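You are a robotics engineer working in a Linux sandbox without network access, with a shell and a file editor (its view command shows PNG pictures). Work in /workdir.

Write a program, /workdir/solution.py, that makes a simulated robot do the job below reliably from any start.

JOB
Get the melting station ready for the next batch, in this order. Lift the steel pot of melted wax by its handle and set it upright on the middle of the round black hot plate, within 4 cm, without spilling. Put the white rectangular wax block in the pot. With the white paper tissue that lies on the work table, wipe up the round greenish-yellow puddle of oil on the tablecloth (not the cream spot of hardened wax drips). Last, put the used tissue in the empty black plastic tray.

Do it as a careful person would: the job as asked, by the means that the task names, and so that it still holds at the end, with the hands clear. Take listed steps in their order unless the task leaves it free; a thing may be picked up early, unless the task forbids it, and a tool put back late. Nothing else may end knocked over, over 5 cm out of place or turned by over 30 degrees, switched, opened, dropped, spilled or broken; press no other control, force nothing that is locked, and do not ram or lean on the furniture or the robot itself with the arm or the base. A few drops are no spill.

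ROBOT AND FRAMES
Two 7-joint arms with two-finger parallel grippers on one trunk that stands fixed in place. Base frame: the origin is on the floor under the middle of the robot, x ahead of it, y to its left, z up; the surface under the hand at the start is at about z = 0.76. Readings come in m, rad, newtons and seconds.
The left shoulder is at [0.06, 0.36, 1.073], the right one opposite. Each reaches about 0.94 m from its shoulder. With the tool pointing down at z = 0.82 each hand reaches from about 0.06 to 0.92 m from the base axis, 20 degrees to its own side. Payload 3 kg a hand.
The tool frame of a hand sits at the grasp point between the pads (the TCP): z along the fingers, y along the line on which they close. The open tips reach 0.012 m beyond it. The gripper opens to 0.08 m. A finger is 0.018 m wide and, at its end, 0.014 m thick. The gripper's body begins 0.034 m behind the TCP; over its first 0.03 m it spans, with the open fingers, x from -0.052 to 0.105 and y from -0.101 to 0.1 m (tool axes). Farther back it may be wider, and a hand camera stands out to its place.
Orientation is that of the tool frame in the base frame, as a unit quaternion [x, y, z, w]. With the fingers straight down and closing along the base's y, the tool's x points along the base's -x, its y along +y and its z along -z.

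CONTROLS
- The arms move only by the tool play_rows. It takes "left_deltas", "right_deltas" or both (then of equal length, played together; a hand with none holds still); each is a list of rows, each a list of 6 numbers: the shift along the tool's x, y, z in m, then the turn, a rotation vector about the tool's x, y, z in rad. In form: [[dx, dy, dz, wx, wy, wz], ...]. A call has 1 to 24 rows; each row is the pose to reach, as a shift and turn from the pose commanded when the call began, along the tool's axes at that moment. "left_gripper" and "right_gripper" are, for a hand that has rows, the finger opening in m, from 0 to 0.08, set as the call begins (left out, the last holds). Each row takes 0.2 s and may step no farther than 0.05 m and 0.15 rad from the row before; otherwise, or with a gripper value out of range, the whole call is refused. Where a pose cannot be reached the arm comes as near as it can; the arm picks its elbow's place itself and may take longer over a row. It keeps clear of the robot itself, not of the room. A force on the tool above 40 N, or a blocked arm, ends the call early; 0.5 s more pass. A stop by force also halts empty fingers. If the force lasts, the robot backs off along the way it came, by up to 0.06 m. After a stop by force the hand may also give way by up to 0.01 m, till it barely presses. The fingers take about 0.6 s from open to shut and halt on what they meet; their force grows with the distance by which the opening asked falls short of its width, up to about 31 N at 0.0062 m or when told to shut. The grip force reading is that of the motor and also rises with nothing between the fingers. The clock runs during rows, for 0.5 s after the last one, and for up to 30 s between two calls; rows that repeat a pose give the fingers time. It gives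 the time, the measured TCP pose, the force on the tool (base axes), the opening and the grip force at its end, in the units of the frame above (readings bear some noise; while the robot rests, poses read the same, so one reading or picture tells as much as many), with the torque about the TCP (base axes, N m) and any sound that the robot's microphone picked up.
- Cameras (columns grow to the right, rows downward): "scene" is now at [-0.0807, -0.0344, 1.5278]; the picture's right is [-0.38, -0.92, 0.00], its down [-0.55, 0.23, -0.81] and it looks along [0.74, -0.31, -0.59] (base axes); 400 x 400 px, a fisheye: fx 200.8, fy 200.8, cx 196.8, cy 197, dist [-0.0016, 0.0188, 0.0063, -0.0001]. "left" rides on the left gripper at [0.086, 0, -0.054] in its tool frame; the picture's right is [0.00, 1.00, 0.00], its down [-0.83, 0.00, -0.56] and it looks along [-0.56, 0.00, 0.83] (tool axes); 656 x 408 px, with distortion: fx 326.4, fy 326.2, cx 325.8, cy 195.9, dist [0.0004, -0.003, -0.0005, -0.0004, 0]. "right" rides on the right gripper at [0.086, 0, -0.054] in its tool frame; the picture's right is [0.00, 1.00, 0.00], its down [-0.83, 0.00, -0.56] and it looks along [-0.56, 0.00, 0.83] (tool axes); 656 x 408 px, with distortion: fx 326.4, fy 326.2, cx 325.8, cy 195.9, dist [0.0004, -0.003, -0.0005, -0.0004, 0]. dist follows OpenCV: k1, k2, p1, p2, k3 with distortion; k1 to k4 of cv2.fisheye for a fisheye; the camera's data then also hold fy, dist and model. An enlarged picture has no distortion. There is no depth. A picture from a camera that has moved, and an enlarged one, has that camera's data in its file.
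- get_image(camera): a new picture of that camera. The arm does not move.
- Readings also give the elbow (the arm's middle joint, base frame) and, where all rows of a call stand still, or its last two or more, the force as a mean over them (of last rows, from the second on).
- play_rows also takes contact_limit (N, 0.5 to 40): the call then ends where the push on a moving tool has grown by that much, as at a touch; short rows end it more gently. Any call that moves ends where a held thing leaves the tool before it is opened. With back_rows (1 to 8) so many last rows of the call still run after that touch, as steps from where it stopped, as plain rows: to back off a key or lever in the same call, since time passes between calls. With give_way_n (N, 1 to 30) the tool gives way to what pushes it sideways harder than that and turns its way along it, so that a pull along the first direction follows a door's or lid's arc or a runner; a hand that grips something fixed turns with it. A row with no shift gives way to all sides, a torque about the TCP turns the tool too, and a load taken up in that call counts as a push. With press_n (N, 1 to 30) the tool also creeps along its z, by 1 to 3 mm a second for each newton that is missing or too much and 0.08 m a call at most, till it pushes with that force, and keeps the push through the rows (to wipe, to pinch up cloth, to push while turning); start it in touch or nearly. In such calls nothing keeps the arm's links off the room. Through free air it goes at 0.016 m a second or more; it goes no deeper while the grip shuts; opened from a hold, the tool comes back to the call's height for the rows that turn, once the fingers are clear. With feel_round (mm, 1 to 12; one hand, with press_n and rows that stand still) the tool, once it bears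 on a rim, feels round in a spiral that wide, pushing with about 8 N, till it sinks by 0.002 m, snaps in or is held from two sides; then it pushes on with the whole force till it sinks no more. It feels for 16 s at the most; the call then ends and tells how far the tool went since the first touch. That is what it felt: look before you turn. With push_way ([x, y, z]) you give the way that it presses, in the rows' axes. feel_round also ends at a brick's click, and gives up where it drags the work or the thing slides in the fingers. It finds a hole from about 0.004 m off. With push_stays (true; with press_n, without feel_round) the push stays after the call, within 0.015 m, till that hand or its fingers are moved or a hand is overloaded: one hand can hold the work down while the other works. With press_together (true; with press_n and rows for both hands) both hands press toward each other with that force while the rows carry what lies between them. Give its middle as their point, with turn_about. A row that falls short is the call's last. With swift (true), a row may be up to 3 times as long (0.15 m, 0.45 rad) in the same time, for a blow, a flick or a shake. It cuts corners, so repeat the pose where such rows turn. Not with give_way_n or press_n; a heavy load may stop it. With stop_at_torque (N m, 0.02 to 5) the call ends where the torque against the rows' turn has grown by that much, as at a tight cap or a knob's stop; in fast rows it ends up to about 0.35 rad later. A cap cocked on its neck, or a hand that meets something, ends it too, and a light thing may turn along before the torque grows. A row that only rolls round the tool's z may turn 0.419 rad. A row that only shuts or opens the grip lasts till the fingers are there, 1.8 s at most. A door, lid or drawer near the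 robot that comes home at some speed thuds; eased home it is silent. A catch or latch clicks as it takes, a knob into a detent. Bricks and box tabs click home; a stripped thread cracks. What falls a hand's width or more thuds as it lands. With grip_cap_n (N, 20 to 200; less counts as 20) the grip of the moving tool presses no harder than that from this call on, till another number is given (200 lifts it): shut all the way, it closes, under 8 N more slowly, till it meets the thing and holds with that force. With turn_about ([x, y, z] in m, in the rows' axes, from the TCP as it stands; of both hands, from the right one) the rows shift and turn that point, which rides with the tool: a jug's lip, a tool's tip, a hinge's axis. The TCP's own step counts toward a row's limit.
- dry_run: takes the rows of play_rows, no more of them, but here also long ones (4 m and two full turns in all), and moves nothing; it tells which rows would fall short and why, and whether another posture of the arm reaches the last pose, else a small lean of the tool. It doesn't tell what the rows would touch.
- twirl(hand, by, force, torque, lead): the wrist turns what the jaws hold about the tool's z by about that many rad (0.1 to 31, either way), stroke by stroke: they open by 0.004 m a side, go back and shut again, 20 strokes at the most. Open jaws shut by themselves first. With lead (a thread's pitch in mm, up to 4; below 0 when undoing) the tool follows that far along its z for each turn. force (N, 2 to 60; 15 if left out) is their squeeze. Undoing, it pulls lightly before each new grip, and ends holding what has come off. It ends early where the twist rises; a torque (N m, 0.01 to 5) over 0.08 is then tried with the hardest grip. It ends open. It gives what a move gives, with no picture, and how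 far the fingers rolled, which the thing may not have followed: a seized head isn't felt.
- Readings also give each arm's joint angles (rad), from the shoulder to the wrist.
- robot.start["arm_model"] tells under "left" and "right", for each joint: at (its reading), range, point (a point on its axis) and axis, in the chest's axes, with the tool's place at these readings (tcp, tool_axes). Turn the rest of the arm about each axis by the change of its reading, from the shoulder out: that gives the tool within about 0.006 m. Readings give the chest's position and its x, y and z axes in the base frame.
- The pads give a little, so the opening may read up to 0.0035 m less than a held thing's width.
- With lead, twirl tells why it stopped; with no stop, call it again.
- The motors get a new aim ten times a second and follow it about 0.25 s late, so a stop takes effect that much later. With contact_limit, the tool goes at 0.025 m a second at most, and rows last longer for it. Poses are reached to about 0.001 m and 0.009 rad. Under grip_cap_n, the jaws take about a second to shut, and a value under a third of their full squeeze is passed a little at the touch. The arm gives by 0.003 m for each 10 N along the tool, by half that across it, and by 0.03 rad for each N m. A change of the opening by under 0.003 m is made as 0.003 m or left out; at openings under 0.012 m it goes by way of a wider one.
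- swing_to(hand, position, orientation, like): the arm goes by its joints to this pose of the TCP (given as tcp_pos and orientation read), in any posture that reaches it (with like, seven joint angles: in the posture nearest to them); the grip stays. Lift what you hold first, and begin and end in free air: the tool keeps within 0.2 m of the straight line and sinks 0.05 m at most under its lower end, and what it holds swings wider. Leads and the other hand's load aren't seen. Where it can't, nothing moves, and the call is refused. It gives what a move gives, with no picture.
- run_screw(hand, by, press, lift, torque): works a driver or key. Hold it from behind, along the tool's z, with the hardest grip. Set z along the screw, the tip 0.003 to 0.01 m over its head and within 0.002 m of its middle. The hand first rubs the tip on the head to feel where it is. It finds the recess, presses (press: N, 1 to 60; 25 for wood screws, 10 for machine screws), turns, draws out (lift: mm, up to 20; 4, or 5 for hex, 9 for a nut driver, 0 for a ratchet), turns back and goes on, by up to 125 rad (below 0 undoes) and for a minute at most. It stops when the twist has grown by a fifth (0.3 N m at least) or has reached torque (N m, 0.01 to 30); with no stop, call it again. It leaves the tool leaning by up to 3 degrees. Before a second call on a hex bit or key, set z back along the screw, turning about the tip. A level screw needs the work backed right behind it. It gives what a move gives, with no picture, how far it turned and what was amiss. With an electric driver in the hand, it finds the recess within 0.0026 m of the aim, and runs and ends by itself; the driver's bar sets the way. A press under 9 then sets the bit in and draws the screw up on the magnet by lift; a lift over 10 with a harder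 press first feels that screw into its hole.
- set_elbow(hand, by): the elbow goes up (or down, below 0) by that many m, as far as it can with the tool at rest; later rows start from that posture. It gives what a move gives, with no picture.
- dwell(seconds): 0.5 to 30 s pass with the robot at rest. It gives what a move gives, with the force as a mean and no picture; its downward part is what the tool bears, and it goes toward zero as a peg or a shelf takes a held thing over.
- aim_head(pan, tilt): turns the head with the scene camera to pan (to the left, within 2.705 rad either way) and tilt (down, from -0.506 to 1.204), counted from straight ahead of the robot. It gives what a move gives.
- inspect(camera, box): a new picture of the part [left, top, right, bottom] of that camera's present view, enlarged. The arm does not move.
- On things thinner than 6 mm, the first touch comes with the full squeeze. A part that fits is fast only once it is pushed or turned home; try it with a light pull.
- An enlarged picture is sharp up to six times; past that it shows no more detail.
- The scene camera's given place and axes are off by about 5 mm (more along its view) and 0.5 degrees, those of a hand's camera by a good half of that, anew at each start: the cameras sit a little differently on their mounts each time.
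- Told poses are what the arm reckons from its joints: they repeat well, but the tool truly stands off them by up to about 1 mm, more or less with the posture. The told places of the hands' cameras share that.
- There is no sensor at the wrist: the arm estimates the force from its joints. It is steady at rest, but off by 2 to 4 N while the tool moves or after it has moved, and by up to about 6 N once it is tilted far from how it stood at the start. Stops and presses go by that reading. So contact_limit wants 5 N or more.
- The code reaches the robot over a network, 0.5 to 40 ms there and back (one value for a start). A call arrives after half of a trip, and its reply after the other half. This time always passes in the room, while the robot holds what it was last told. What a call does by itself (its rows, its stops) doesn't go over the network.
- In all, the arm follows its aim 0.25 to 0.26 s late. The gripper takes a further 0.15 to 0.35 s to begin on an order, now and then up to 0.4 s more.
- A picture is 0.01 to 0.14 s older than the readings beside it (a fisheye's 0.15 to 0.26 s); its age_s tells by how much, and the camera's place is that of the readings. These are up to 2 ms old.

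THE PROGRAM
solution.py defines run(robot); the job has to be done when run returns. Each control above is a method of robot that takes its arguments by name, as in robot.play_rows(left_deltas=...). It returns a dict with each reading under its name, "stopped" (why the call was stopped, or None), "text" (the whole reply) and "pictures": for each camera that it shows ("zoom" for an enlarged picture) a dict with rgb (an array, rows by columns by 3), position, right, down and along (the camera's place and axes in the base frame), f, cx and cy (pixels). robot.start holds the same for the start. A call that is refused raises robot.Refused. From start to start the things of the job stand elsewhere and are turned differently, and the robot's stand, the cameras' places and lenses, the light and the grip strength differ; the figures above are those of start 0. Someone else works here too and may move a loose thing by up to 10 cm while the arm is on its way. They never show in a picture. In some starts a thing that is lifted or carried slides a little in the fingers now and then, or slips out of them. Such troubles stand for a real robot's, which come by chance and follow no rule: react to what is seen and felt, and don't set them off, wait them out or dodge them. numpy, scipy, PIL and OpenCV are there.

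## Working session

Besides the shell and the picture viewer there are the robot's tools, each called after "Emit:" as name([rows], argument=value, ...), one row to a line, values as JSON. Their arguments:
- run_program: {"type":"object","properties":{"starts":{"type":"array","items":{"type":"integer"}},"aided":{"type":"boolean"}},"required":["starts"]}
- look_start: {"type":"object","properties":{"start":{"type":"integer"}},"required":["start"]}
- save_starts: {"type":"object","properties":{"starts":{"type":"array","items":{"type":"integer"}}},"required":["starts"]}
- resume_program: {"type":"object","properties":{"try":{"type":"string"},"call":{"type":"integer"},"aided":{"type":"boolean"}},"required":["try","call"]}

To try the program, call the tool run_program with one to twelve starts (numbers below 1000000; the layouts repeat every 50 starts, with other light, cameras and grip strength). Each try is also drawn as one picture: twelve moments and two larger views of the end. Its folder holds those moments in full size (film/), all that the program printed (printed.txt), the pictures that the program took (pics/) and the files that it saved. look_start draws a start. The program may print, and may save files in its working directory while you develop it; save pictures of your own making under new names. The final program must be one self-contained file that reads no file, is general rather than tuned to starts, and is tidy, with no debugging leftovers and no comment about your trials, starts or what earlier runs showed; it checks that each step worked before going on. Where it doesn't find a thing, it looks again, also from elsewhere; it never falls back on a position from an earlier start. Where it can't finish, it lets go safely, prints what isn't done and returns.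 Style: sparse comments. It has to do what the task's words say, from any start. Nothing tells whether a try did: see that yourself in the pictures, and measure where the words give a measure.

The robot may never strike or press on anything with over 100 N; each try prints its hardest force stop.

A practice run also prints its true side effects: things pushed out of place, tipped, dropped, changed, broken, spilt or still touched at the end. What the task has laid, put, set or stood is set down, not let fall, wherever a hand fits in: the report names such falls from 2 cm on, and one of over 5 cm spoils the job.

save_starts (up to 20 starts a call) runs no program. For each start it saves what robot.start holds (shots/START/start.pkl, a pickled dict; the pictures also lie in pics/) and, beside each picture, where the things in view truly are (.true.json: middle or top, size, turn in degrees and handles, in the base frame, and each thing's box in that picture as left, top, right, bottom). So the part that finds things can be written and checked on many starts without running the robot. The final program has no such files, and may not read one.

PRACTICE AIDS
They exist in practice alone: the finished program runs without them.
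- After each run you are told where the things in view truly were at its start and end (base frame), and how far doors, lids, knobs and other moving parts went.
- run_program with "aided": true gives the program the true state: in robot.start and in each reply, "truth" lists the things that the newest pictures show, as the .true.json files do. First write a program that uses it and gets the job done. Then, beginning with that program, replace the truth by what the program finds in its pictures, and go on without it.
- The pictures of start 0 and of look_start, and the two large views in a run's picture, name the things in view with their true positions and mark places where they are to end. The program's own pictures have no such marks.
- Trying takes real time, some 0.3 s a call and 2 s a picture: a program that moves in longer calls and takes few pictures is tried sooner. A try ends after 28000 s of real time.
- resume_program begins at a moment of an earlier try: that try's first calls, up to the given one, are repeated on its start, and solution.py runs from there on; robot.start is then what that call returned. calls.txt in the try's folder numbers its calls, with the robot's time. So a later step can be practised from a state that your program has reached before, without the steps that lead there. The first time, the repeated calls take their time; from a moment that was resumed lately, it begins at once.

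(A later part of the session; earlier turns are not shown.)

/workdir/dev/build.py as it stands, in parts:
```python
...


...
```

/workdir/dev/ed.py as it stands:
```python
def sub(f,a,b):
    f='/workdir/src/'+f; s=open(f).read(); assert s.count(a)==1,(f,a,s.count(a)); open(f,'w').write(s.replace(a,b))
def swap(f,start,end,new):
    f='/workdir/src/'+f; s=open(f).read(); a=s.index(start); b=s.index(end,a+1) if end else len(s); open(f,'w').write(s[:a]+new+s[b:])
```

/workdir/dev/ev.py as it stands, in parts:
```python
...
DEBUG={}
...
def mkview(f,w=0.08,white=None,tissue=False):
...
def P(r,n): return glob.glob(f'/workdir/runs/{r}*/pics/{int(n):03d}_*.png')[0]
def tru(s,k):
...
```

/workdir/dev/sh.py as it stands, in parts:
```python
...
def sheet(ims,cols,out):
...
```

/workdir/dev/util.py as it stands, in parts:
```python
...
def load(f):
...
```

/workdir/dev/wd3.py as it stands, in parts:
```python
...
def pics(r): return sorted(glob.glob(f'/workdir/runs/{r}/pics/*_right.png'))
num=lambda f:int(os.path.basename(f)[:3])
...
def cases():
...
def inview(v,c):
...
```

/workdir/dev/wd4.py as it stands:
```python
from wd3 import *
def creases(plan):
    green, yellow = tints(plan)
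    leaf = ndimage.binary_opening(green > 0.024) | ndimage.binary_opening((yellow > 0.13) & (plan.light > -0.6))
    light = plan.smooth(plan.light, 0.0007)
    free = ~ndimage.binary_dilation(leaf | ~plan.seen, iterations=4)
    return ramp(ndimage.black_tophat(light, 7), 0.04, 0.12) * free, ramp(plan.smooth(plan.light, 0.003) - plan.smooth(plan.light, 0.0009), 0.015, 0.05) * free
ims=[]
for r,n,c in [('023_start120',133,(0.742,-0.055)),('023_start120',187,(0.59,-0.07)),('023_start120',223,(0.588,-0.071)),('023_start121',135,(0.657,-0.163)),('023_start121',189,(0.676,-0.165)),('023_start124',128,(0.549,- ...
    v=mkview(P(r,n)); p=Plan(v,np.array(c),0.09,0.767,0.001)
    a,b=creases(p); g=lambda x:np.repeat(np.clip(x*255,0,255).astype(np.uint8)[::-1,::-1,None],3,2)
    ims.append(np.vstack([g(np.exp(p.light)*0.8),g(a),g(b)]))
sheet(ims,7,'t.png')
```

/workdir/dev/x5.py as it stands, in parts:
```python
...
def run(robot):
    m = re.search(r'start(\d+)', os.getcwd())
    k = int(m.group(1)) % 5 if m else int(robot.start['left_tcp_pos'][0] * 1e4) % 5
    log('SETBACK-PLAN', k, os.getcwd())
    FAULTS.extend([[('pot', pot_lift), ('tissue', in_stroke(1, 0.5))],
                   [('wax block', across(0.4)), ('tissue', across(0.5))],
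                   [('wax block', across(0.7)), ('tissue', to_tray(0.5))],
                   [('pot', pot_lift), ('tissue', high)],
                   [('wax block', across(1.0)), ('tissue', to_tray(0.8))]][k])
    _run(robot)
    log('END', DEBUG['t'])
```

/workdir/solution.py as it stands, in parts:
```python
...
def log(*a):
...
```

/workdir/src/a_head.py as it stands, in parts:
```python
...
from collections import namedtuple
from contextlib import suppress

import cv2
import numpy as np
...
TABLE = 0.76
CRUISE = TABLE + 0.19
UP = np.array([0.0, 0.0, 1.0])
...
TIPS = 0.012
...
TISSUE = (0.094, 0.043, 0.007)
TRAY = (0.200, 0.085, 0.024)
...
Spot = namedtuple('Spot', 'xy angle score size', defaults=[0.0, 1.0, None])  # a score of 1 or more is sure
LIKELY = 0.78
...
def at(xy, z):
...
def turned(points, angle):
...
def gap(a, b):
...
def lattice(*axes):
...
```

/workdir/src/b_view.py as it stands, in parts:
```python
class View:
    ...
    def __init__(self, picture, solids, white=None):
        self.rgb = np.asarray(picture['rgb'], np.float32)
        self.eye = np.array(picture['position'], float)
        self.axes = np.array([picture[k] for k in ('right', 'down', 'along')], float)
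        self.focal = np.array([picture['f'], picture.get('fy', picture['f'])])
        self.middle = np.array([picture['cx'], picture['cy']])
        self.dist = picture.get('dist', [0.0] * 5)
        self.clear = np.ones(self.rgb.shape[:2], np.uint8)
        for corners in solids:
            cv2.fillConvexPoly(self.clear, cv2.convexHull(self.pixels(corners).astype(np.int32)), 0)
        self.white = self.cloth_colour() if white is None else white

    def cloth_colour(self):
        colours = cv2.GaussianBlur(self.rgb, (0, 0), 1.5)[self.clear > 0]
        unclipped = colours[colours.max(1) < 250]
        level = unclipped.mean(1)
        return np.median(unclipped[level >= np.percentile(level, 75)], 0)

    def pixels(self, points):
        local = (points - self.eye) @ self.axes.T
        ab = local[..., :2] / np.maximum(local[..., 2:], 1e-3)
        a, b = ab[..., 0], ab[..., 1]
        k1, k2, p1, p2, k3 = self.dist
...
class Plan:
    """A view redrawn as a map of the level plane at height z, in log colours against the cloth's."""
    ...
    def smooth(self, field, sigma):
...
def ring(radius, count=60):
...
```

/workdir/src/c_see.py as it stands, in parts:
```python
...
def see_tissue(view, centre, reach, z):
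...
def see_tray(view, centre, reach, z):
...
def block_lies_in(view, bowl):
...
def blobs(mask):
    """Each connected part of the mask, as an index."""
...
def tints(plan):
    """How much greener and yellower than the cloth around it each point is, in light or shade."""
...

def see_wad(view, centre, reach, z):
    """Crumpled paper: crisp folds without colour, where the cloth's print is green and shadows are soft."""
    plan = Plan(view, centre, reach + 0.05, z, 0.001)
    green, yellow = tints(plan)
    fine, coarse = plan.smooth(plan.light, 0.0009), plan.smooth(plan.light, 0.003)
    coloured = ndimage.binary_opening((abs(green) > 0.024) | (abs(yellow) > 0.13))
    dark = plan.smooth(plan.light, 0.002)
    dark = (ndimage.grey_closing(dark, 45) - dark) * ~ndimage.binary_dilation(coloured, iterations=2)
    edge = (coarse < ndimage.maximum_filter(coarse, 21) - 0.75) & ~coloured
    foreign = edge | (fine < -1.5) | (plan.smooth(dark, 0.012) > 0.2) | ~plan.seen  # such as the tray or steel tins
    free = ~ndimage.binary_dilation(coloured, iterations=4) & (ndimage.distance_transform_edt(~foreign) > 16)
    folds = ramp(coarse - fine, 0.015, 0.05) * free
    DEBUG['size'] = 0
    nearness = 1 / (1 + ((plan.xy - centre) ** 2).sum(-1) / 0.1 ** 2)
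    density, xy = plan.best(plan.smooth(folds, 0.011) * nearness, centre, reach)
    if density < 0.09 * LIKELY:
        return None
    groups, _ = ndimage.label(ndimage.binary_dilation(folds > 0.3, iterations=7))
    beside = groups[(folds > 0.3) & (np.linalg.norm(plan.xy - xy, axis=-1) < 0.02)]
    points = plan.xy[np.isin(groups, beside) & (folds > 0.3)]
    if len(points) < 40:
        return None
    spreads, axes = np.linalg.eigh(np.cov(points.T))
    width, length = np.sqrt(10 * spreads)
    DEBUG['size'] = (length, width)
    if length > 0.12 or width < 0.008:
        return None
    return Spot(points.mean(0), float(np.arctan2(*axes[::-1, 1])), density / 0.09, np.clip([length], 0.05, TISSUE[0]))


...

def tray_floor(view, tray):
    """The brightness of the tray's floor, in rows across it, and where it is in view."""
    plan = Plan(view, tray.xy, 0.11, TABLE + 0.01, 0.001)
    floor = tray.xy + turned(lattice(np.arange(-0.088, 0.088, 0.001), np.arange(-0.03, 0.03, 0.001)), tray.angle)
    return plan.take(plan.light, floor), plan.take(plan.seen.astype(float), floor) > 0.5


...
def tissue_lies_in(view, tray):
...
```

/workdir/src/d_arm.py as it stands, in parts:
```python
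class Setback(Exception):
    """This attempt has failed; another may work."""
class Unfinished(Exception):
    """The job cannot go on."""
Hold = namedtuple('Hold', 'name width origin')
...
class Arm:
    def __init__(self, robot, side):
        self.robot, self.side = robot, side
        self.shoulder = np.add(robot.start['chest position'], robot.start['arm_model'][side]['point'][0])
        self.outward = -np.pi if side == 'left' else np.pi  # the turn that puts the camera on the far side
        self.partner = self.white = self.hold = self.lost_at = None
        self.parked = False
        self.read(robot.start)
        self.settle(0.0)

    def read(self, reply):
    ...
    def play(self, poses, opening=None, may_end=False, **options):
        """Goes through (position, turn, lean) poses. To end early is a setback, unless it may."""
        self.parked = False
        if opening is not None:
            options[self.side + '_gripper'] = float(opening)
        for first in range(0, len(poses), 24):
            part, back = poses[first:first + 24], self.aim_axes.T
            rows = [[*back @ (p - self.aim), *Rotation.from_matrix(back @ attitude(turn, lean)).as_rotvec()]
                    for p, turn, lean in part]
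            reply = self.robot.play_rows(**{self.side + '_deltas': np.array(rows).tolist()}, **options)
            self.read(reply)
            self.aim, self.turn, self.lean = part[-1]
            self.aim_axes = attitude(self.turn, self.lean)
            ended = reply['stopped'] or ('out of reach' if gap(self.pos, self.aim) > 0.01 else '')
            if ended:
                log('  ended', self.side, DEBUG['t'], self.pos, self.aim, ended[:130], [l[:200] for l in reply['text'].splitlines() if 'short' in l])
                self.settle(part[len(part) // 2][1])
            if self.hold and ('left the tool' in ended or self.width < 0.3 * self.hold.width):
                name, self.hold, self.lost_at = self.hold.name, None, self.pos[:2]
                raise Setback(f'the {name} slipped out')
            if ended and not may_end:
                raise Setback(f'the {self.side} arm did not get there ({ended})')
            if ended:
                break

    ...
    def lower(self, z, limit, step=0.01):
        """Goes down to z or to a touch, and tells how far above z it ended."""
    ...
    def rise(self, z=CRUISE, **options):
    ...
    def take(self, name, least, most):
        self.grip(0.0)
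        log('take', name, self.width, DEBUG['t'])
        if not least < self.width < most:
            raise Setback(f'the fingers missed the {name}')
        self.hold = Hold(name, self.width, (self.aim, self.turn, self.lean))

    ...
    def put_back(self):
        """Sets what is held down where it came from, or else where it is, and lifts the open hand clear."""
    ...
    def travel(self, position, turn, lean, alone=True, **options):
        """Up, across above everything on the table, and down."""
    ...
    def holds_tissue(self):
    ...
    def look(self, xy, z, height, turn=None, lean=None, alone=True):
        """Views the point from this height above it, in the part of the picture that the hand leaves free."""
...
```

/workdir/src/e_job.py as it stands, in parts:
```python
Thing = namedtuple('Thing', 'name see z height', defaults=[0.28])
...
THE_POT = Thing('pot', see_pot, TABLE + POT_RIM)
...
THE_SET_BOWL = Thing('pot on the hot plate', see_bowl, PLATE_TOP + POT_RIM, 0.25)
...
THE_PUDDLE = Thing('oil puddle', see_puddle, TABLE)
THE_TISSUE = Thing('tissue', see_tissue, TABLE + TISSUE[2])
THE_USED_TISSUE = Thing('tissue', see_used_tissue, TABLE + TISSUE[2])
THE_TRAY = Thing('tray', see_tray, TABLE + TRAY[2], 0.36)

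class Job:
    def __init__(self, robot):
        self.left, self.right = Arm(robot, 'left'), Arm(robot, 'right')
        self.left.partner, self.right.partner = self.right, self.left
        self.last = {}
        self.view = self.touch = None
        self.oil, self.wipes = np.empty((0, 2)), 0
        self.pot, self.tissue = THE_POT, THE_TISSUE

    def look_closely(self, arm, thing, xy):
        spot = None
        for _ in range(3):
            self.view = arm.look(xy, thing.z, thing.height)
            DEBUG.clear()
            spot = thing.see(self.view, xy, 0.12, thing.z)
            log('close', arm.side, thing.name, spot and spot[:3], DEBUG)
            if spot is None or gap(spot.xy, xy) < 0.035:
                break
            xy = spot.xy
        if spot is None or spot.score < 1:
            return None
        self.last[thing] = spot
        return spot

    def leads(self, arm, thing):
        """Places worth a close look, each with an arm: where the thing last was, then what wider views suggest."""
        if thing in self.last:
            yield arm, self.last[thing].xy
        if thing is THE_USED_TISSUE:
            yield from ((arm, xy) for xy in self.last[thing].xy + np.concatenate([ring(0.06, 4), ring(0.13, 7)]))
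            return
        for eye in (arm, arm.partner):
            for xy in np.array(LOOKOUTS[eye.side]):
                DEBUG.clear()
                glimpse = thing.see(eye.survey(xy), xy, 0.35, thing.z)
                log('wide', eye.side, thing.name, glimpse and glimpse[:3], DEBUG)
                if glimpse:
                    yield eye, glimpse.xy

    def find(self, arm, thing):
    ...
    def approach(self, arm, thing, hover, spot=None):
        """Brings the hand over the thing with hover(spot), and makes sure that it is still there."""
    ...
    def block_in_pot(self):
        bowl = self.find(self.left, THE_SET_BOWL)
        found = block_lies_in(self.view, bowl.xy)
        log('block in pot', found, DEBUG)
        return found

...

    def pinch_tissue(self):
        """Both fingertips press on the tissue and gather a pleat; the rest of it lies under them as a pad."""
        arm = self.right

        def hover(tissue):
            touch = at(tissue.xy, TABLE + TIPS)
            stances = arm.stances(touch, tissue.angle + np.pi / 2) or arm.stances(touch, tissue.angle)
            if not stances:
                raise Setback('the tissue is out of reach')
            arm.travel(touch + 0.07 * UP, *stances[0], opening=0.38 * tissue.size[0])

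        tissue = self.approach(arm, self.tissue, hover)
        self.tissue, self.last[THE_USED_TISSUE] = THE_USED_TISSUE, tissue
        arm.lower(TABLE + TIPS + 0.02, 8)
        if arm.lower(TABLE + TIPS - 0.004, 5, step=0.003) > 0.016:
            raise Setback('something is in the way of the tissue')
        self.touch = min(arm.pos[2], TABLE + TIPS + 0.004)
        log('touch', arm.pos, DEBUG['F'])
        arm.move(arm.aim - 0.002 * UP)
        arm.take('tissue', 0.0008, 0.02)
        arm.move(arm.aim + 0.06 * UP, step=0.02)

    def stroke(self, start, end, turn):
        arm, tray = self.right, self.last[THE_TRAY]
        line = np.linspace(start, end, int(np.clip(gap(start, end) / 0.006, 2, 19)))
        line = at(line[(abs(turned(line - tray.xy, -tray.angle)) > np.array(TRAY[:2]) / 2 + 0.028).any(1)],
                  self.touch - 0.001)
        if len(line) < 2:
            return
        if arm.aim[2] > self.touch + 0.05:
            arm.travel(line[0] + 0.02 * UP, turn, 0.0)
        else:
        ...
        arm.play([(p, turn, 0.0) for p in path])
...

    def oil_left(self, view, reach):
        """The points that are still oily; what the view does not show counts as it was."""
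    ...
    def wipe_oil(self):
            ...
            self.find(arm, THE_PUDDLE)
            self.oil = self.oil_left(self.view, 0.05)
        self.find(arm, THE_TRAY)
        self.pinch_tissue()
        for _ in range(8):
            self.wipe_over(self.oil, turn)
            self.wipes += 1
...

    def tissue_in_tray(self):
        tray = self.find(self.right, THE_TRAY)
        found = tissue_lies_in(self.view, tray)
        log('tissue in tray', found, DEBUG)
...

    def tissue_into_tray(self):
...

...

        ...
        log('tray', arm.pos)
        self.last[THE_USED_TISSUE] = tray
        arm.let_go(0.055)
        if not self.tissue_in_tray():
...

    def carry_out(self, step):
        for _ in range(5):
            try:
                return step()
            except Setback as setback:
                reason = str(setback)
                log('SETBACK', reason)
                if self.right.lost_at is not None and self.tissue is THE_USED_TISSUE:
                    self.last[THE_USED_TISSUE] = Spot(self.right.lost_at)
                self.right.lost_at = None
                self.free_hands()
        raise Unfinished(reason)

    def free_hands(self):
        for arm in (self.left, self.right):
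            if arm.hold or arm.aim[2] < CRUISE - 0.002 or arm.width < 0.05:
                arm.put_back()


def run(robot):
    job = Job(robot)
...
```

View /workdir/dev/t.png

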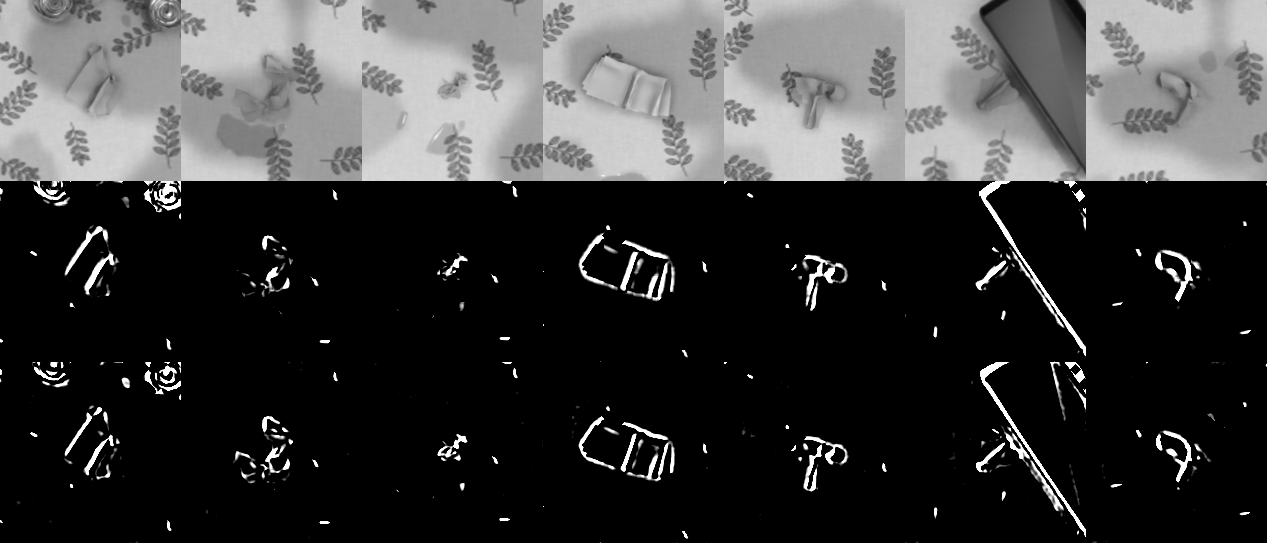

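```bash
cd /workdir/dev; cat > e2.py <<'EOF'
from ed import *
sub('b_view.py','''        for corners in solids:
            cv2.fillConvexPoly(self.clear, cv2.convexHull(self.pixels(corners).astype(np.int32)), 0)
        self.white = self.cloth_colour() if white is None else white
''','''        for corners in solids:
            self.hide(corners)
        self.white = self.cloth_colour() if white is None else white

    def hide(self, corners):
        cv2.fillConvexPoly(self.clear, cv2.convexHull(self.pixels(corners).astype(np.int32)), 0)

    def without(self, box, margin):
        """A copy in which this box on the table is hidden too."""
        view = deepcopy(self)
        outline = box.xy + turned(lattice([-1, 1], [-1, 1]).reshape(4, 2) * (np.array(box.size[:2]) / 2 + margin), box.angle)
        view.hide(np.concatenate([at(outline, TABLE), at(outline, TABLE + box.size[2])]))
        return view
''')
sub('a_head.py','from contextlib import suppress\n','from contextlib import suppress\nfrom copy import deepcopy\n')
swap('c_see.py','def see_wad(','def tray_floor(','''def creases(plan):
    """Crisp dark lines without colour; the cloth's print is green, and shadows are soft."""
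    green, yellow = tints(plan)
    coloured = ndimage.binary_opening((green > 0.024) | ((yellow > 0.13) & (plan.light > -0.6)))
    depth = plan.smooth(plan.light, 0.003) - plan.smooth(plan.light, 0.0009)
    return (depth > 0.026) & ~ndimage.binary_dilation(coloured | ~plan.seen, iterations=4)


def see_wad(view, centre, reach, z, earlier):
    """Crumpled paper: a cluster of creases where the earlier views show none."""
    plan, *before = (Plan(v, centre, reach + 0.05, z, 0.001) for v in (view, *earlier))
    old = np.any([creases(p) for p in before], 0)
    clutter = ndimage.binary_dilation(plan.smooth(old.astype(float), 0.008) > 0.1, iterations=10)
    new = creases(plan) & np.any([p.seen for p in before], 0) & ~clutter & ~ndimage.binary_dilation(old, iterations=3)
    found = []
    for blob in blobs(ndimage.binary_dilation(new, iterations=6)):
        points = plan.xy[blob][new[blob]]
        if len(points) > 70 * LIKELY and gap(points.mean(0), centre) < reach:
            spreads, axes = np.linalg.eigh(np.cov(points.T))
            width, length = np.sqrt(10 * spreads)
            DEBUG.setdefault('size', []).append((len(points), length, width))
            if length < 0.13 and width > 0.008:
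                found.append(Spot(points.mean(0), float(np.arctan2(*axes[::-1, 1])), len(points) / 70, (length, width)))
    return max(found, key=lambda spot: spot.score, default=None)


''')
EOF
python e2.py; cat > wd5.py <<'EOF'
from wd3 import *
import ev
def earlier(r):
    s=int(r.split('start')[1]); out=[]
    for k,z,h in (('puddle',0.76,1.04),('tray',0.784,1.144),('tissue',0.767,1.047)):
        c=tru(s,k)[0]
        for f in pics(r)[1:]:
            p=load(f)
            if abs(p['position'][2]-h)<0.01 and gap(hit(p,326,153,z)[:2],c)<0.04: break
        v=mkview(f)
        if k=='tray': tray=see_tray(v,c,0.05,0)
        if k=='tissue': tis=see_tissue(v,c,0.05,0); last=num(f)
        out.append(v)
    return [v.without(tis,0.008).without(tray,0.004) for v in out],tray,last
E={}; rng=np.random.default_rng(0); res={}
for f,c in cases()+[(P('023_start123',n),np.array([0.446,-0.054])) for n in (145,148)]:
    r=f.split('/')[3]
    if r not in E: E[r]=earlier(r)
    v=mkview(f); iv=inview(v,c); h=v.eye[2]
    centre,reach=(c+rng.normal(0,0.03,2),0.12) if 1.0<h<1.2 else (c,0.04) if h<1 else (np.array([0.6,-0.2]),0.35)
    DEBUG.clear(); s=see_wad(v.without(E[r][1],0.004),centre,reach,0.767,E[r][0])
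    res.setdefault((r,tuple(c.round(2).tolist())),[]).append(f"{num(f)}{'' if iv else '?'}{'h' if h<1 else 'w' if h>1.2 else ''}:"+('-' if s is None else '%d,%d s%.1f'%(*((s.xy-c)*1000),s.score))+(f" n{len(DEBUG['size'])}" if len(DEBUG.get('size',[]))>1 else ''))
for k,v in res.items(): print(k,'|'.join(v))
print('false: views with no loose tissue on the cloth')
for r in sorted(glob.glob('/workdir/runs/02[24]_*')):
    r=os.path.basename(r); e,tray,last=earlier(r)
    for f in pics(r):
        if num(f)>last+25:
            v=mkview(f,0.003,e[0].white,True) if f!=pics(r)[-1] else mkview(f,0.08,e[0].white)
            s=see_wad(v.without(tray,0.004),np.array([0.55,-0.2]),0.35,0.767,e)
            if s: print(r,num(f),round(v.eye[2],2),s)
EOF
time python wd5.py
```

```text
('023_start120', (0.74, -0.06)) 133:38,-7 s1.8|137h:-|140:37,-6 s1.7|155:34,-6 s1.6|159h:37,10 s8.4|162:33,-7 s1.4
('023_start120', (0.59, -0.07)) 187:1,3 s9.3|189:3,3 s9.5|192h:-7,0 s12.1|221:2,0 s3.8|223:3,0 s3.8|225:2,0 s3.7|227:2,0 s3.9|229:2,0 s3.6|231:2,0 s3.8|233:3,-1 s4.3|235:2,0 s3.7|237:5,0 s4.0|240?:4,0 s4.0|242:2,0 s4.0|244?:-3,4 s2.4|246?:-3,1 s2.4|248:3,-3 s4.2|250:3,0 s3.8|253h:28,15 s19.8|257:2,0 s3.9
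('023_start121', (0.66, -0.16)) 135:1,0 s17.2|138:1,1 s17.7|140:1,0 s17.2|143h:-5,4 s20.6|146:1,0 s17.5|148:0,0 s14.2|151:1,0 s17.2|153:1,1 s17.0|155:0,0 s17.8
('023_start121', (0.68, -0.16)) 182:-7,-3 s9.6|186h:-7,-3 s9.7|189:-7,-4 s9.5|192h:-22,10 s15.6|196:-8,-4 s9.4|198:-6,-4 s8.6|200:-8,-4 s9.5|202:-8,-1 s9.3|204:-6,-4 s9.3|207h:-17,10 s15.4|211:-7,-4 s9.5|214h:-11,-9 s14.2|217:-7,-4 s9.4|222?:-|225:-8,-5 s9.1|227:-6,-4 s8.1|229:-7,-4 s9.3 n2|231:-9,-2 s9.6|233:-8,-5 s9.1|235:-5,-6 s9.0|238h:-12,-11 s14.1|242:-6,-5 s9.2|244:-4,-5 s7.6|246:-7,-4 s8.9|249h:-12,-8 s13.9|252:-6,-5 s9.4|255h:-8,0 s8.3|259:-6,-4 s9.1|261:-103,-54 s16.2 n2|263:-8,-4 s9.4
('023_start124', (0.55, -0.23)) 116?:-|126:-6,4 s3.2|128:-10,-7 s4.5|131:-3,2 s3.5|133:-4,7 s3.6|135:-5,3 s4.3|137:-6,3 s3.3|139:-5,5 s3.8|141:-3,6 s5.4|144:-6,7 s4.9 n2|146?:-17,11 s1.7 n2|148?:-|150?:-19,-4 s1.8|153?:-|155:-7,4 s3.4|158:-6,5 s4.0
('021_start104', (0.54, -0.06)) 39w:2,-14 s11.4 n6|42:-1,-8 s15.7|45h:-3,-6 s17.0
('021_start104', (0.39, -0.05)) 76?w:274,-280 s5.3 n6|79:-65,46 s1.0|83h:-
('021_start104', (0.45, -0.1)) 114w:3,0 s6.5 n5|116:1,-1 s6.8|120h:9,19 s18.0
('021_start107', (0.54, -0.12)) 35w:0,-7 s10.2 n5|37:-4,-8 s11.5|41h:-7,-7 s12.0
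('021_start107', (0.4, -0.11)) 68w:268,-272 s5.9 n4|71:-1,5 s5.5|75h:14,17 s18.1
('021_start107', (0.46, -0.16)) 105w:203,-221 s6.3 n3|107:-7,3 s3.9|111h:15,3 s9.1 n2
('021_start111', (0.54, -0.01)) 35w:1,-15 s10.5 n2|37:0,-9 s14.9|41h:1,-7 s16.3
('021_start111', (0.39, -0.02)) 69?w:282,-291 s2.0 n3|71:1,4 s7.6|75h:1,-4 s5.8
('021_start111', (0.47, -0.06)) 104w:-2,-5 s2.6 n4|107:-4,0 s3.3|111h:-6,-9 s5.9 n2
('023_start123', (0.45, -0.05)) 145:0,-2 s7.7|148h:13,1 s10.6
false: views with no loose tissue on the cloth
022_start102 116 1.01 Spot(xy=array([ 0.65578523, -0.2933557 ]), angle=1.673017146821743, score=2.1285714285714286, size=(np.float64(0.06311978211605207), np.float64(0.011770591878710619)))
022_start102 118 0.89 Spot(xy=array([ 0.73393694, -0.14658559]), angle=1.9216384340931127, score=1.5857142857142856, size=(np.float64(0.03265761524391125), np.float64(0.009074326060037888)))
022_start109 108 1.1 Spot(xy=array([ 0.26841401, -0.32905096]), angle=-2.884342695637485, score=2.242857142857143, size=(np.float64(0.0519735324029472), np.float64(0.014500688820498242)))
022_start109 123 1.1 Spot(xy=array([ 0.2689878 , -0.32904268]), angle=-2.8832858637865084, score=2.342857142857143, size=(np.float64(0.05099450124782025), np.float64(0.014206018256749631)))
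024_start122 74 1.01 Spot(xy=array([ 0.28664151, -0.39655472]), angle=1.5961225608211242, score=3.7857142857142856, size=(np.float64(0.05059356353109018), np.float64(0.012110743870809017)))
real	0m56.142s
user	0m52.024s
sys	0m5.375s
```

```bash
cd /workdir/dev; cat > wd6.py <<'EOF'
exec(open('wd5.py').read().split('E={}')[0])
ims=[]
for r,n,c in [('021_start104',79,(0.45,-0.15)),('023_start124',144,(0.5,-0.2))]:
    e,tray,last=earlier(r); c=np.array(c)
    v=mkview(P(r,n)).without(tray,0.004); plan,*before=(Plan(x,c,0.3,0.767,0.001) for x in (v,*e))
    old = np.any([creases(p) for p in before], 0); cov=np.any([p.seen for p in before], 0)
    clutter = ndimage.binary_dilation(plan.smooth(old.astype(float), 0.008) > 0.1, iterations=10)
    im=np.repeat(np.clip(np.exp(plan.light)*200,0,255)[...,None],3,2); im[~cov,2]+=80; im[clutter,1]-=60; im[old]=(0,200,0); im[creases(plan)]=(255,0,0)
    ims.append(np.clip(im,0,255).astype(np.uint8)[::-1,::-1])
sheet(ims,2,'t.png')
EOF
python wd6.py
```

```text
(no output)
```

View /workdir/dev/t.png

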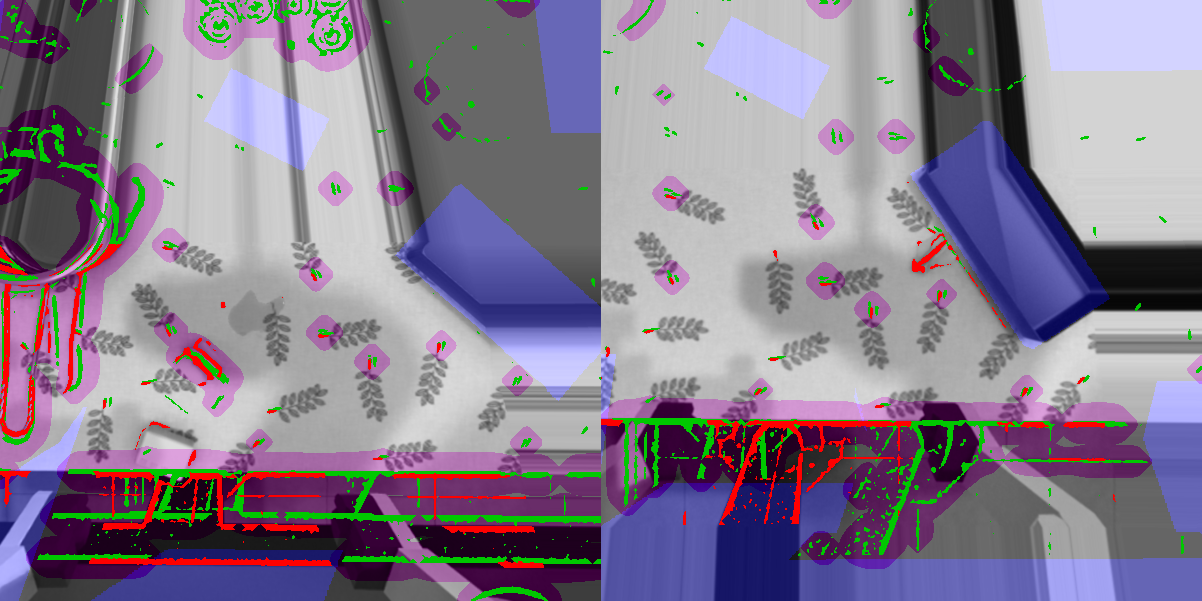

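```bash
cd /workdir/dev; cat > e3.py <<'EOF'
from ed import *
swap('c_see.py','def see_wad(','def tray_floor(','''def see_wad(view, centre, reach, z, earlier):
    """Crumpled paper: a cluster of creases amid the cloth, where the earlier views show none."""
    plan, *before = (Plan(v, centre, reach + 0.06, z, 0.001) for v in (view, *earlier))
    old = np.array([creases(p) for p in before])
    clutter = plan.smooth(old.sum(0) / np.maximum(sum(p.seen for p in before), 1), 0.008) > 0.1
    new = creases(plan) & ~ndimage.binary_dilation(old.any(0), iterations=3)
    new &= ~ndimage.binary_dilation(clutter, iterations=12)
    found = []
    for blob in blobs(ndimage.binary_dilation(new, iterations=6)):
        points = plan.xy[blob][new[blob]]
        if len(points) < 80 * LIKELY or gap(points.mean(0), centre) > reach:
            continue
        xy, (spreads, axes) = points.mean(0), np.linalg.eigh(np.cov(points.T))
        width, length = np.sqrt(10 * spreads)
        around = plan.seen & (abs(np.linalg.norm(plan.xy - xy, axis=-1) - length / 2 - 0.015) < 0.008)
        DEBUG.setdefault('size', []).append((len(points), length, width, (plan.light[around] > -1.0).mean()))
        if length < 0.13 and width > 0.008 and (plan.light[around] > -1.0).sum() > 0.75 * around.sum():
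            found.append(Spot(xy, float(np.arctan2(*axes[::-1, 1])), len(points) / 80, (length, width)))
    return max(found, key=lambda spot: spot.score / (0.05 + gap(spot.xy, centre)), default=None)


''')
EOF
python e3.py; sed -i 's/v=mkview(f); iv=inview(v,c); h=v.eye\[2\]/v=mkview(f); iv=inview(v,c); h=v.eye[2]\n    if h>1.2 or h<1.0: continue/; s/np.array(\[0.55,-0.2\]),0.35/hit(load(f),326,153,0.76)[:2],0.17/' wd5.py; time python wd5.py 2>&1 | cut -c1-420
```

```text
('023_start120', (0.74, -0.06)) 133:8,-2 s8.2|140:7,-3 s8.8|155:7,-5 s6.8|162:8,-5 s6.3
('023_start120', (0.59, -0.07)) 187:1,3 s8.2|189:3,3 s8.3|221:2,0 s3.4|223:3,0 s3.3|225:2,0 s3.3|227:2,0 s3.4|229:2,0 s3.1|231:2,0 s3.3|233:3,-1 s3.8|235:2,0 s3.2|237:5,0 s3.5|240?:4,0 s3.5|242:2,0 s3.5|244?:-3,4 s2.1|246?:-3,1 s2.1|248:3,-3 s3.7|250:3,0 s3.4|257:2,0 s3.4
('023_start121', (0.66, -0.16)) 135:1,0 s15.0|138:1,1 s15.5|140:1,0 s15.1|146:1,0 s15.3|148:0,0 s12.4|151:1,0 s15.1|153:1,1 s14.9|155:0,0 s15.6
('023_start121', (0.68, -0.16)) 182:-7,-3 s8.4|189:-7,-4 s8.3|196:-8,-4 s8.2|198:-6,-4 s7.6|200:-8,-4 s8.3|202:-8,-1 s8.1|204:-6,-4 s8.1|211:-7,-4 s8.3|217:-7,-4 s8.2|222?:-|225:-8,-5 s8.0|227:-6,-4 s7.2|229:-7,-4 s8.1|231:-9,-2 s8.4|233:-8,-5 s8.0|235:-5,-6 s8.0|242:-6,-6 s8.1|244:-4,-6 s6.9|246:-7,-4 s7.8|252:-6,-5 s8.3|259:-6,-4 s8.0|261:-104,-54 s15.6 n2|263:-8,-4 s8.2
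('023_start124', (0.55, -0.23)) 116?:-|126:-6,4 s2.8|128:-9,-7 s4.0|131:-2,2 s3.3|133:-3,7 s3.4|135:-5,3 s3.9|137:-6,3 s2.9|139:-4,5 s3.5|141:-3,6 s4.7|144:-6,7 s4.3 n2|146?:-17,11 s1.4 n2|148?:-|150?:-19,-4 s1.6|153?:-|155:-7,4 s3.0|158:-6,5 s3.5
('021_start104', (0.54, -0.06)) 42:-1,-8 s13.8
('021_start104', (0.39, -0.05)) 79:-64,45 s0.9
('021_start104', (0.45, -0.1)) 116:1,-1 s5.9
('021_start107', (0.54, -0.12)) 37:-6,-5 s12.3
('021_start107', (0.4, -0.11)) 71:-1,5 s4.8
('021_start107', (0.46, -0.16)) 107:-7,3 s3.4
('021_start111', (0.54, -0.01)) 37:0,-9 s13.0
('021_start111', (0.39, -0.02)) 71:1,5 s6.6
('021_start111', (0.47, -0.06)) 107:-4,0 s2.9
('023_start123', (0.45, -0.05)) 145:0,-2 s6.8
false: views with no loose tissue on the cloth
022_start109 125 1.0 Spot(xy=array([ 0.29499635, -0.37797027]), angle=3.0372594347902604, score=1.225, size=(np.float64(0.04798764063185073), np.float64(0.025308310154429567)))
024_start120 54 1.1 Spot(xy=array([ 0.42358199, -0.16825858]), angle=1.4475292827613007, score=1.5625, size=(np.float64(0.03617144873235184), np.float64(0.012757306817977022)))
024_start120 68 1.1 Spot(xy=array([ 0.42320062, -0.16814011]), angle=1.4351640618249282, score=1.475, size=(np.float64(0.0384436567707209), np.float64(0.014594894264091515)))
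real	0m35.190s
user	0m32.730s
sys	0m3.217s
```

```bash
cd /workdir/dev; cat > e4.py <<'EOF'
from ed import *
sub('c_see.py','len(points) < 80 * LIKELY','len(points) < 130 * LIKELY')
sub('c_see.py','len(points) / 80','len(points) / 130')
sub('d_arm.py',"self.partner = self.white = self.hold = self.lost_at = None\n        self.parked = False","self.partner = self.white = self.hold = None\n        self.parked, self.lost_along = False, []")
sub('d_arm.py',"part, back = poses[first:first + 24], self.aim_axes.T","part, began, back = poses[first:first + 24], self.aim, self.aim_axes.T")
sub('d_arm.py',"                name, self.hold, self.lost_at = self.hold.name, None, self.pos[:2]\n","""                name, self.hold = self.hold.name, None
                self.lost_along = np.linspace(self.pos[:2], began[:2], 1 + round(gap(self.pos[:2], began[:2]) / 0.08))
""")
sub('d_arm.py',"        self.hold = Hold(name, self.width, (self.aim, self.turn, self.lean))","        self.hold, self.lost_along = Hold(name, self.width, (self.aim, self.turn, self.lean)), []")
sub('e_job.py',"THE_USED_TISSUE = Thing('tissue', see_used_tissue, TABLE + TISSUE[2])\n","")
sub('e_job.py',"""        self.last = {}
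        self.view = self.touch = None
        self.oil, self.wipes = np.empty((0, 2)), 0
        self.pot, self.tissue = THE_POT, THE_TISSUE
""","""        self.last, self.views = {}, {}
        self.oil, self.wipes, self.touch = np.empty((0, 2)), 0, TABLE + TIPS
        self.pot, self.used_tissue = THE_POT, None
""")
sub('e_job.py',"""            self.view = arm.look(xy, thing.z, thing.height)
            DEBUG.clear()
            spot = thing.see(self.view, xy, 0.12, thing.z)""","""            self.views[thing] = arm.look(xy, thing.z, thing.height)
            DEBUG.clear()
            spot = thing.see(self.views[thing], xy, 0.12, thing.z)""")
swap('e_job.py',"        if thing in self.last:\n            yield arm","        for eye in","""        if thing is self.used_tissue:  # too faint for the wide views
            places = np.array([*arm.lost_along, self.last[thing].xy])
            yield from ((arm, xy) for xy in [*places, *places[0] + ring(0.09, 6)])
            return
        if thing in self.last:
            yield arm, self.last[thing].xy
""")
sub('e_job.py',"block_lies_in(self.view, bowl.xy)","block_lies_in(self.views[THE_SET_BOWL], bowl.xy)")
swap('e_job.py',"    def pinch_tissue(self):","        arm.lower(TABLE + TIPS + 0.02, 8)",'''    def note_the_cloth(self, tissue):
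        """Keeps the views of the cloth so far, to find the tissue against them once it has lost its shape."""
        earlier = [self.views[thing].without(tissue, 0.008).without(self.last[THE_TRAY], 0.004)
                   for thing in (THE_PUDDLE, THE_TRAY, THE_TISSUE)]

        def see(view, centre, reach, z):
            flat = see_tissue(view, centre, reach, z)
            if flat and flat.score >= 1:
                return flat
            return see_wad(view.without(self.last[THE_TRAY], 0.004), centre, reach, z, earlier)

        self.used_tissue = THE_TISSUE._replace(see=see)
        self.last[self.used_tissue] = tissue

    def pinch_tissue(self):
        """Both fingertips press on the tissue and gather a pleat; the rest of it lies under them as a pad."""
        arm, tray = self.right, self.last[THE_TRAY]

        def hover(tissue):
            local, angle = turned(tissue.xy - tray.xy, -tray.angle), tissue.angle
            outside = abs(local) - np.array(TRAY[:2]) / 2
            if outside.max() < 0.05:  # the fingers close along the tray's wall, clear of it
                wall = outside.argmax()
                local[wall] += np.copysign(max(0.016 - outside[wall], 0), local[wall])
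                angle = tray.angle + (1 - wall) * np.pi / 2
            touch = at(tray.xy + turned(local, tray.angle), TABLE + TIPS)
            stances = arm.stances(touch, angle + np.pi / 2) or arm.stances(touch, angle)
            if not stances:
                raise Setback('the tissue is out of reach')
            arm.travel(touch + 0.07 * UP, *stances[0], opening=np.clip(0.38 * tissue.size[0], 0.028, 0.036))

        tissue = self.approach(arm, self.used_tissue or THE_TISSUE, hover)
        if self.used_tissue is None:
            self.note_the_cloth(tissue)
''')
sub('e_job.py',"arm.take('tissue', 0.0008, 0.02)","arm.take('tissue', 0.0006, 0.02)")
swap('e_job.py',"        line = np.linspace(start, end","        if len(line) < 2:","""        z = self.touch + max(0.0015 - 0.0005 * self.wipes, -0.001)  # lightly at first, more firmly in later rounds
        line = np.linspace(start, end, int(np.clip(gap(start, end) / 0.006, 2, 19)))
        line = at(line[(abs(turned(line - tray.xy, -tray.angle)) > np.array(TRAY[:2]) / 2 + 0.028).any(1)], z)
""")
sub('e_job.py',"""            self.oil = self.oil_left(self.view, 0.05)
        self.find(arm, THE_TRAY)
        self.pinch_tissue()
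        for _ in range(8):
""","""            self.oil = self.oil_left(self.views[THE_PUDDLE], 0.05)
        if arm.hold is None:
            self.find(arm, THE_TRAY)
            self.pinch_tissue()
        while self.wipes < 8:
""")
sub('e_job.py',"tissue_lies_in(self.view, tray)","tissue_lies_in(self.views[THE_TRAY], tray)")
sub('e_job.py',"        self.last[THE_USED_TISSUE] = tray\n","        self.last[self.used_tissue] = tray\n")
swap('e_job.py',"    def carry_out(self, step):","def run(robot)",'''    def carry_out(self, step):
        for _ in range(6):
            try:
                return step()
            except Setback as setback:
                reason = str(setback)
                log('SETBACK', reason)
                if not self.right.holds_tissue():
                    self.free_hands()
        raise Unfinished(reason)

    def free_hands(self):
        for arm in (self.left, self.right):
            if arm.hold or arm.aim[2] < CRUISE - 0.002 or arm.width < 0.05:
                arm.put_back()


''')
EOF
python e4.py; cd ..; grep -n 'self.view\b\|THE_USED\|lost_at\|self.tissue\b' src/*.py; sed -n '/def stroke/,/def oil_left/p' src/e_job.py; grep -h 'take tissue\|^take' runs/0{19,20,21,22,23,24}*/log.txt | awk '{print $2,$(NF-1)}' | grep tissue | sort | uniq -c | tr '\n' ';'; grep -h -A3 INJECT runs/023*/log.txt | grep -i 'width\|slipped' | head -3
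```

```text
src/d_arm.py:153:        return self.view()
    def stroke(self, start, end, turn):
        arm, tray = self.right, self.last[THE_TRAY]
        z = self.touch + max(0.0015 - 0.0005 * self.wipes, -0.001)  # lightly at first, more firmly in later rounds
        line = np.linspace(start, end, int(np.clip(gap(start, end) / 0.006, 2, 19)))
        line = at(line[(abs(turned(line - tray.xy, -tray.angle)) > np.array(TRAY[:2]) / 2 + 0.028).any(1)], z)
        if len(line) < 2:
            return
        if arm.aim[2] > self.touch + 0.05:
            arm.travel(line[0] + 0.02 * UP, turn, 0.0)
        else:
            arm.move(line[0] + 0.02 * UP, turn, 0.0, step=0.035)
        path = [line[0] + 0.009 * UP, line[0] + 0.003 * UP, *line, line[-1] + 0.01 * UP, line[-1] + 0.03 * UP]
        arm.play([(p, turn, 0.0) for p in path])
        log('stroke', start, end, arm.width, DEBUG['t'])

    def oil_left(self, view, reach):
      1 tissue 0.0007;      1 tissue 0.0017;      1 tissue 0.0018;      3 tissue 0.0019;      2 tissue 0.002;      2 tissue 0.0021;      6 tissue 0.0022;      1 tissue 0.0023;      2 tissue 0.0024;      2 tissue 0.0025;      4 tissue 0.0026;      2 tissue 0.0027;      1 tissue 0.0028;      2 tissue 0.0029;      1 tissue 0.0037;SETBACK the pot slipped out
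SETBACK the tissue slipped out
SETBACK the wax block slipped out
```

```bash
cd /workdir/dev; cat > e5.py <<'EOF'
from ed import *
sub('e_job.py',"arm.take('tissue', 0.0006, 0.02)","arm.take('tissue', 0.0008, 0.02)")
sub('e_job.py',"            self.pinch_tissue()\n        while self.wipes < 8:","            self.pinch_tissue()\n        arm.rise()\n        while self.wipes < 8:")
EOF
python e5.py; sed -i "s/('wax block', across(0.7)), ('tissue', to_tray(0.5))/('wax block', across(0.55)), ('tissue', to_tray(0.5))/; s/('wax block', across(1.0)), ('tissue', to_tray(0.8))/('tissue', in_stroke(3, 0.8)), ('tissue', to_tray(0.7))/; s/log('END', DEBUG\['t'\])/log('END')/" x5.py; cd ..; python dev/build.py dev dev/x5.py
```

```text
1021 lines
```

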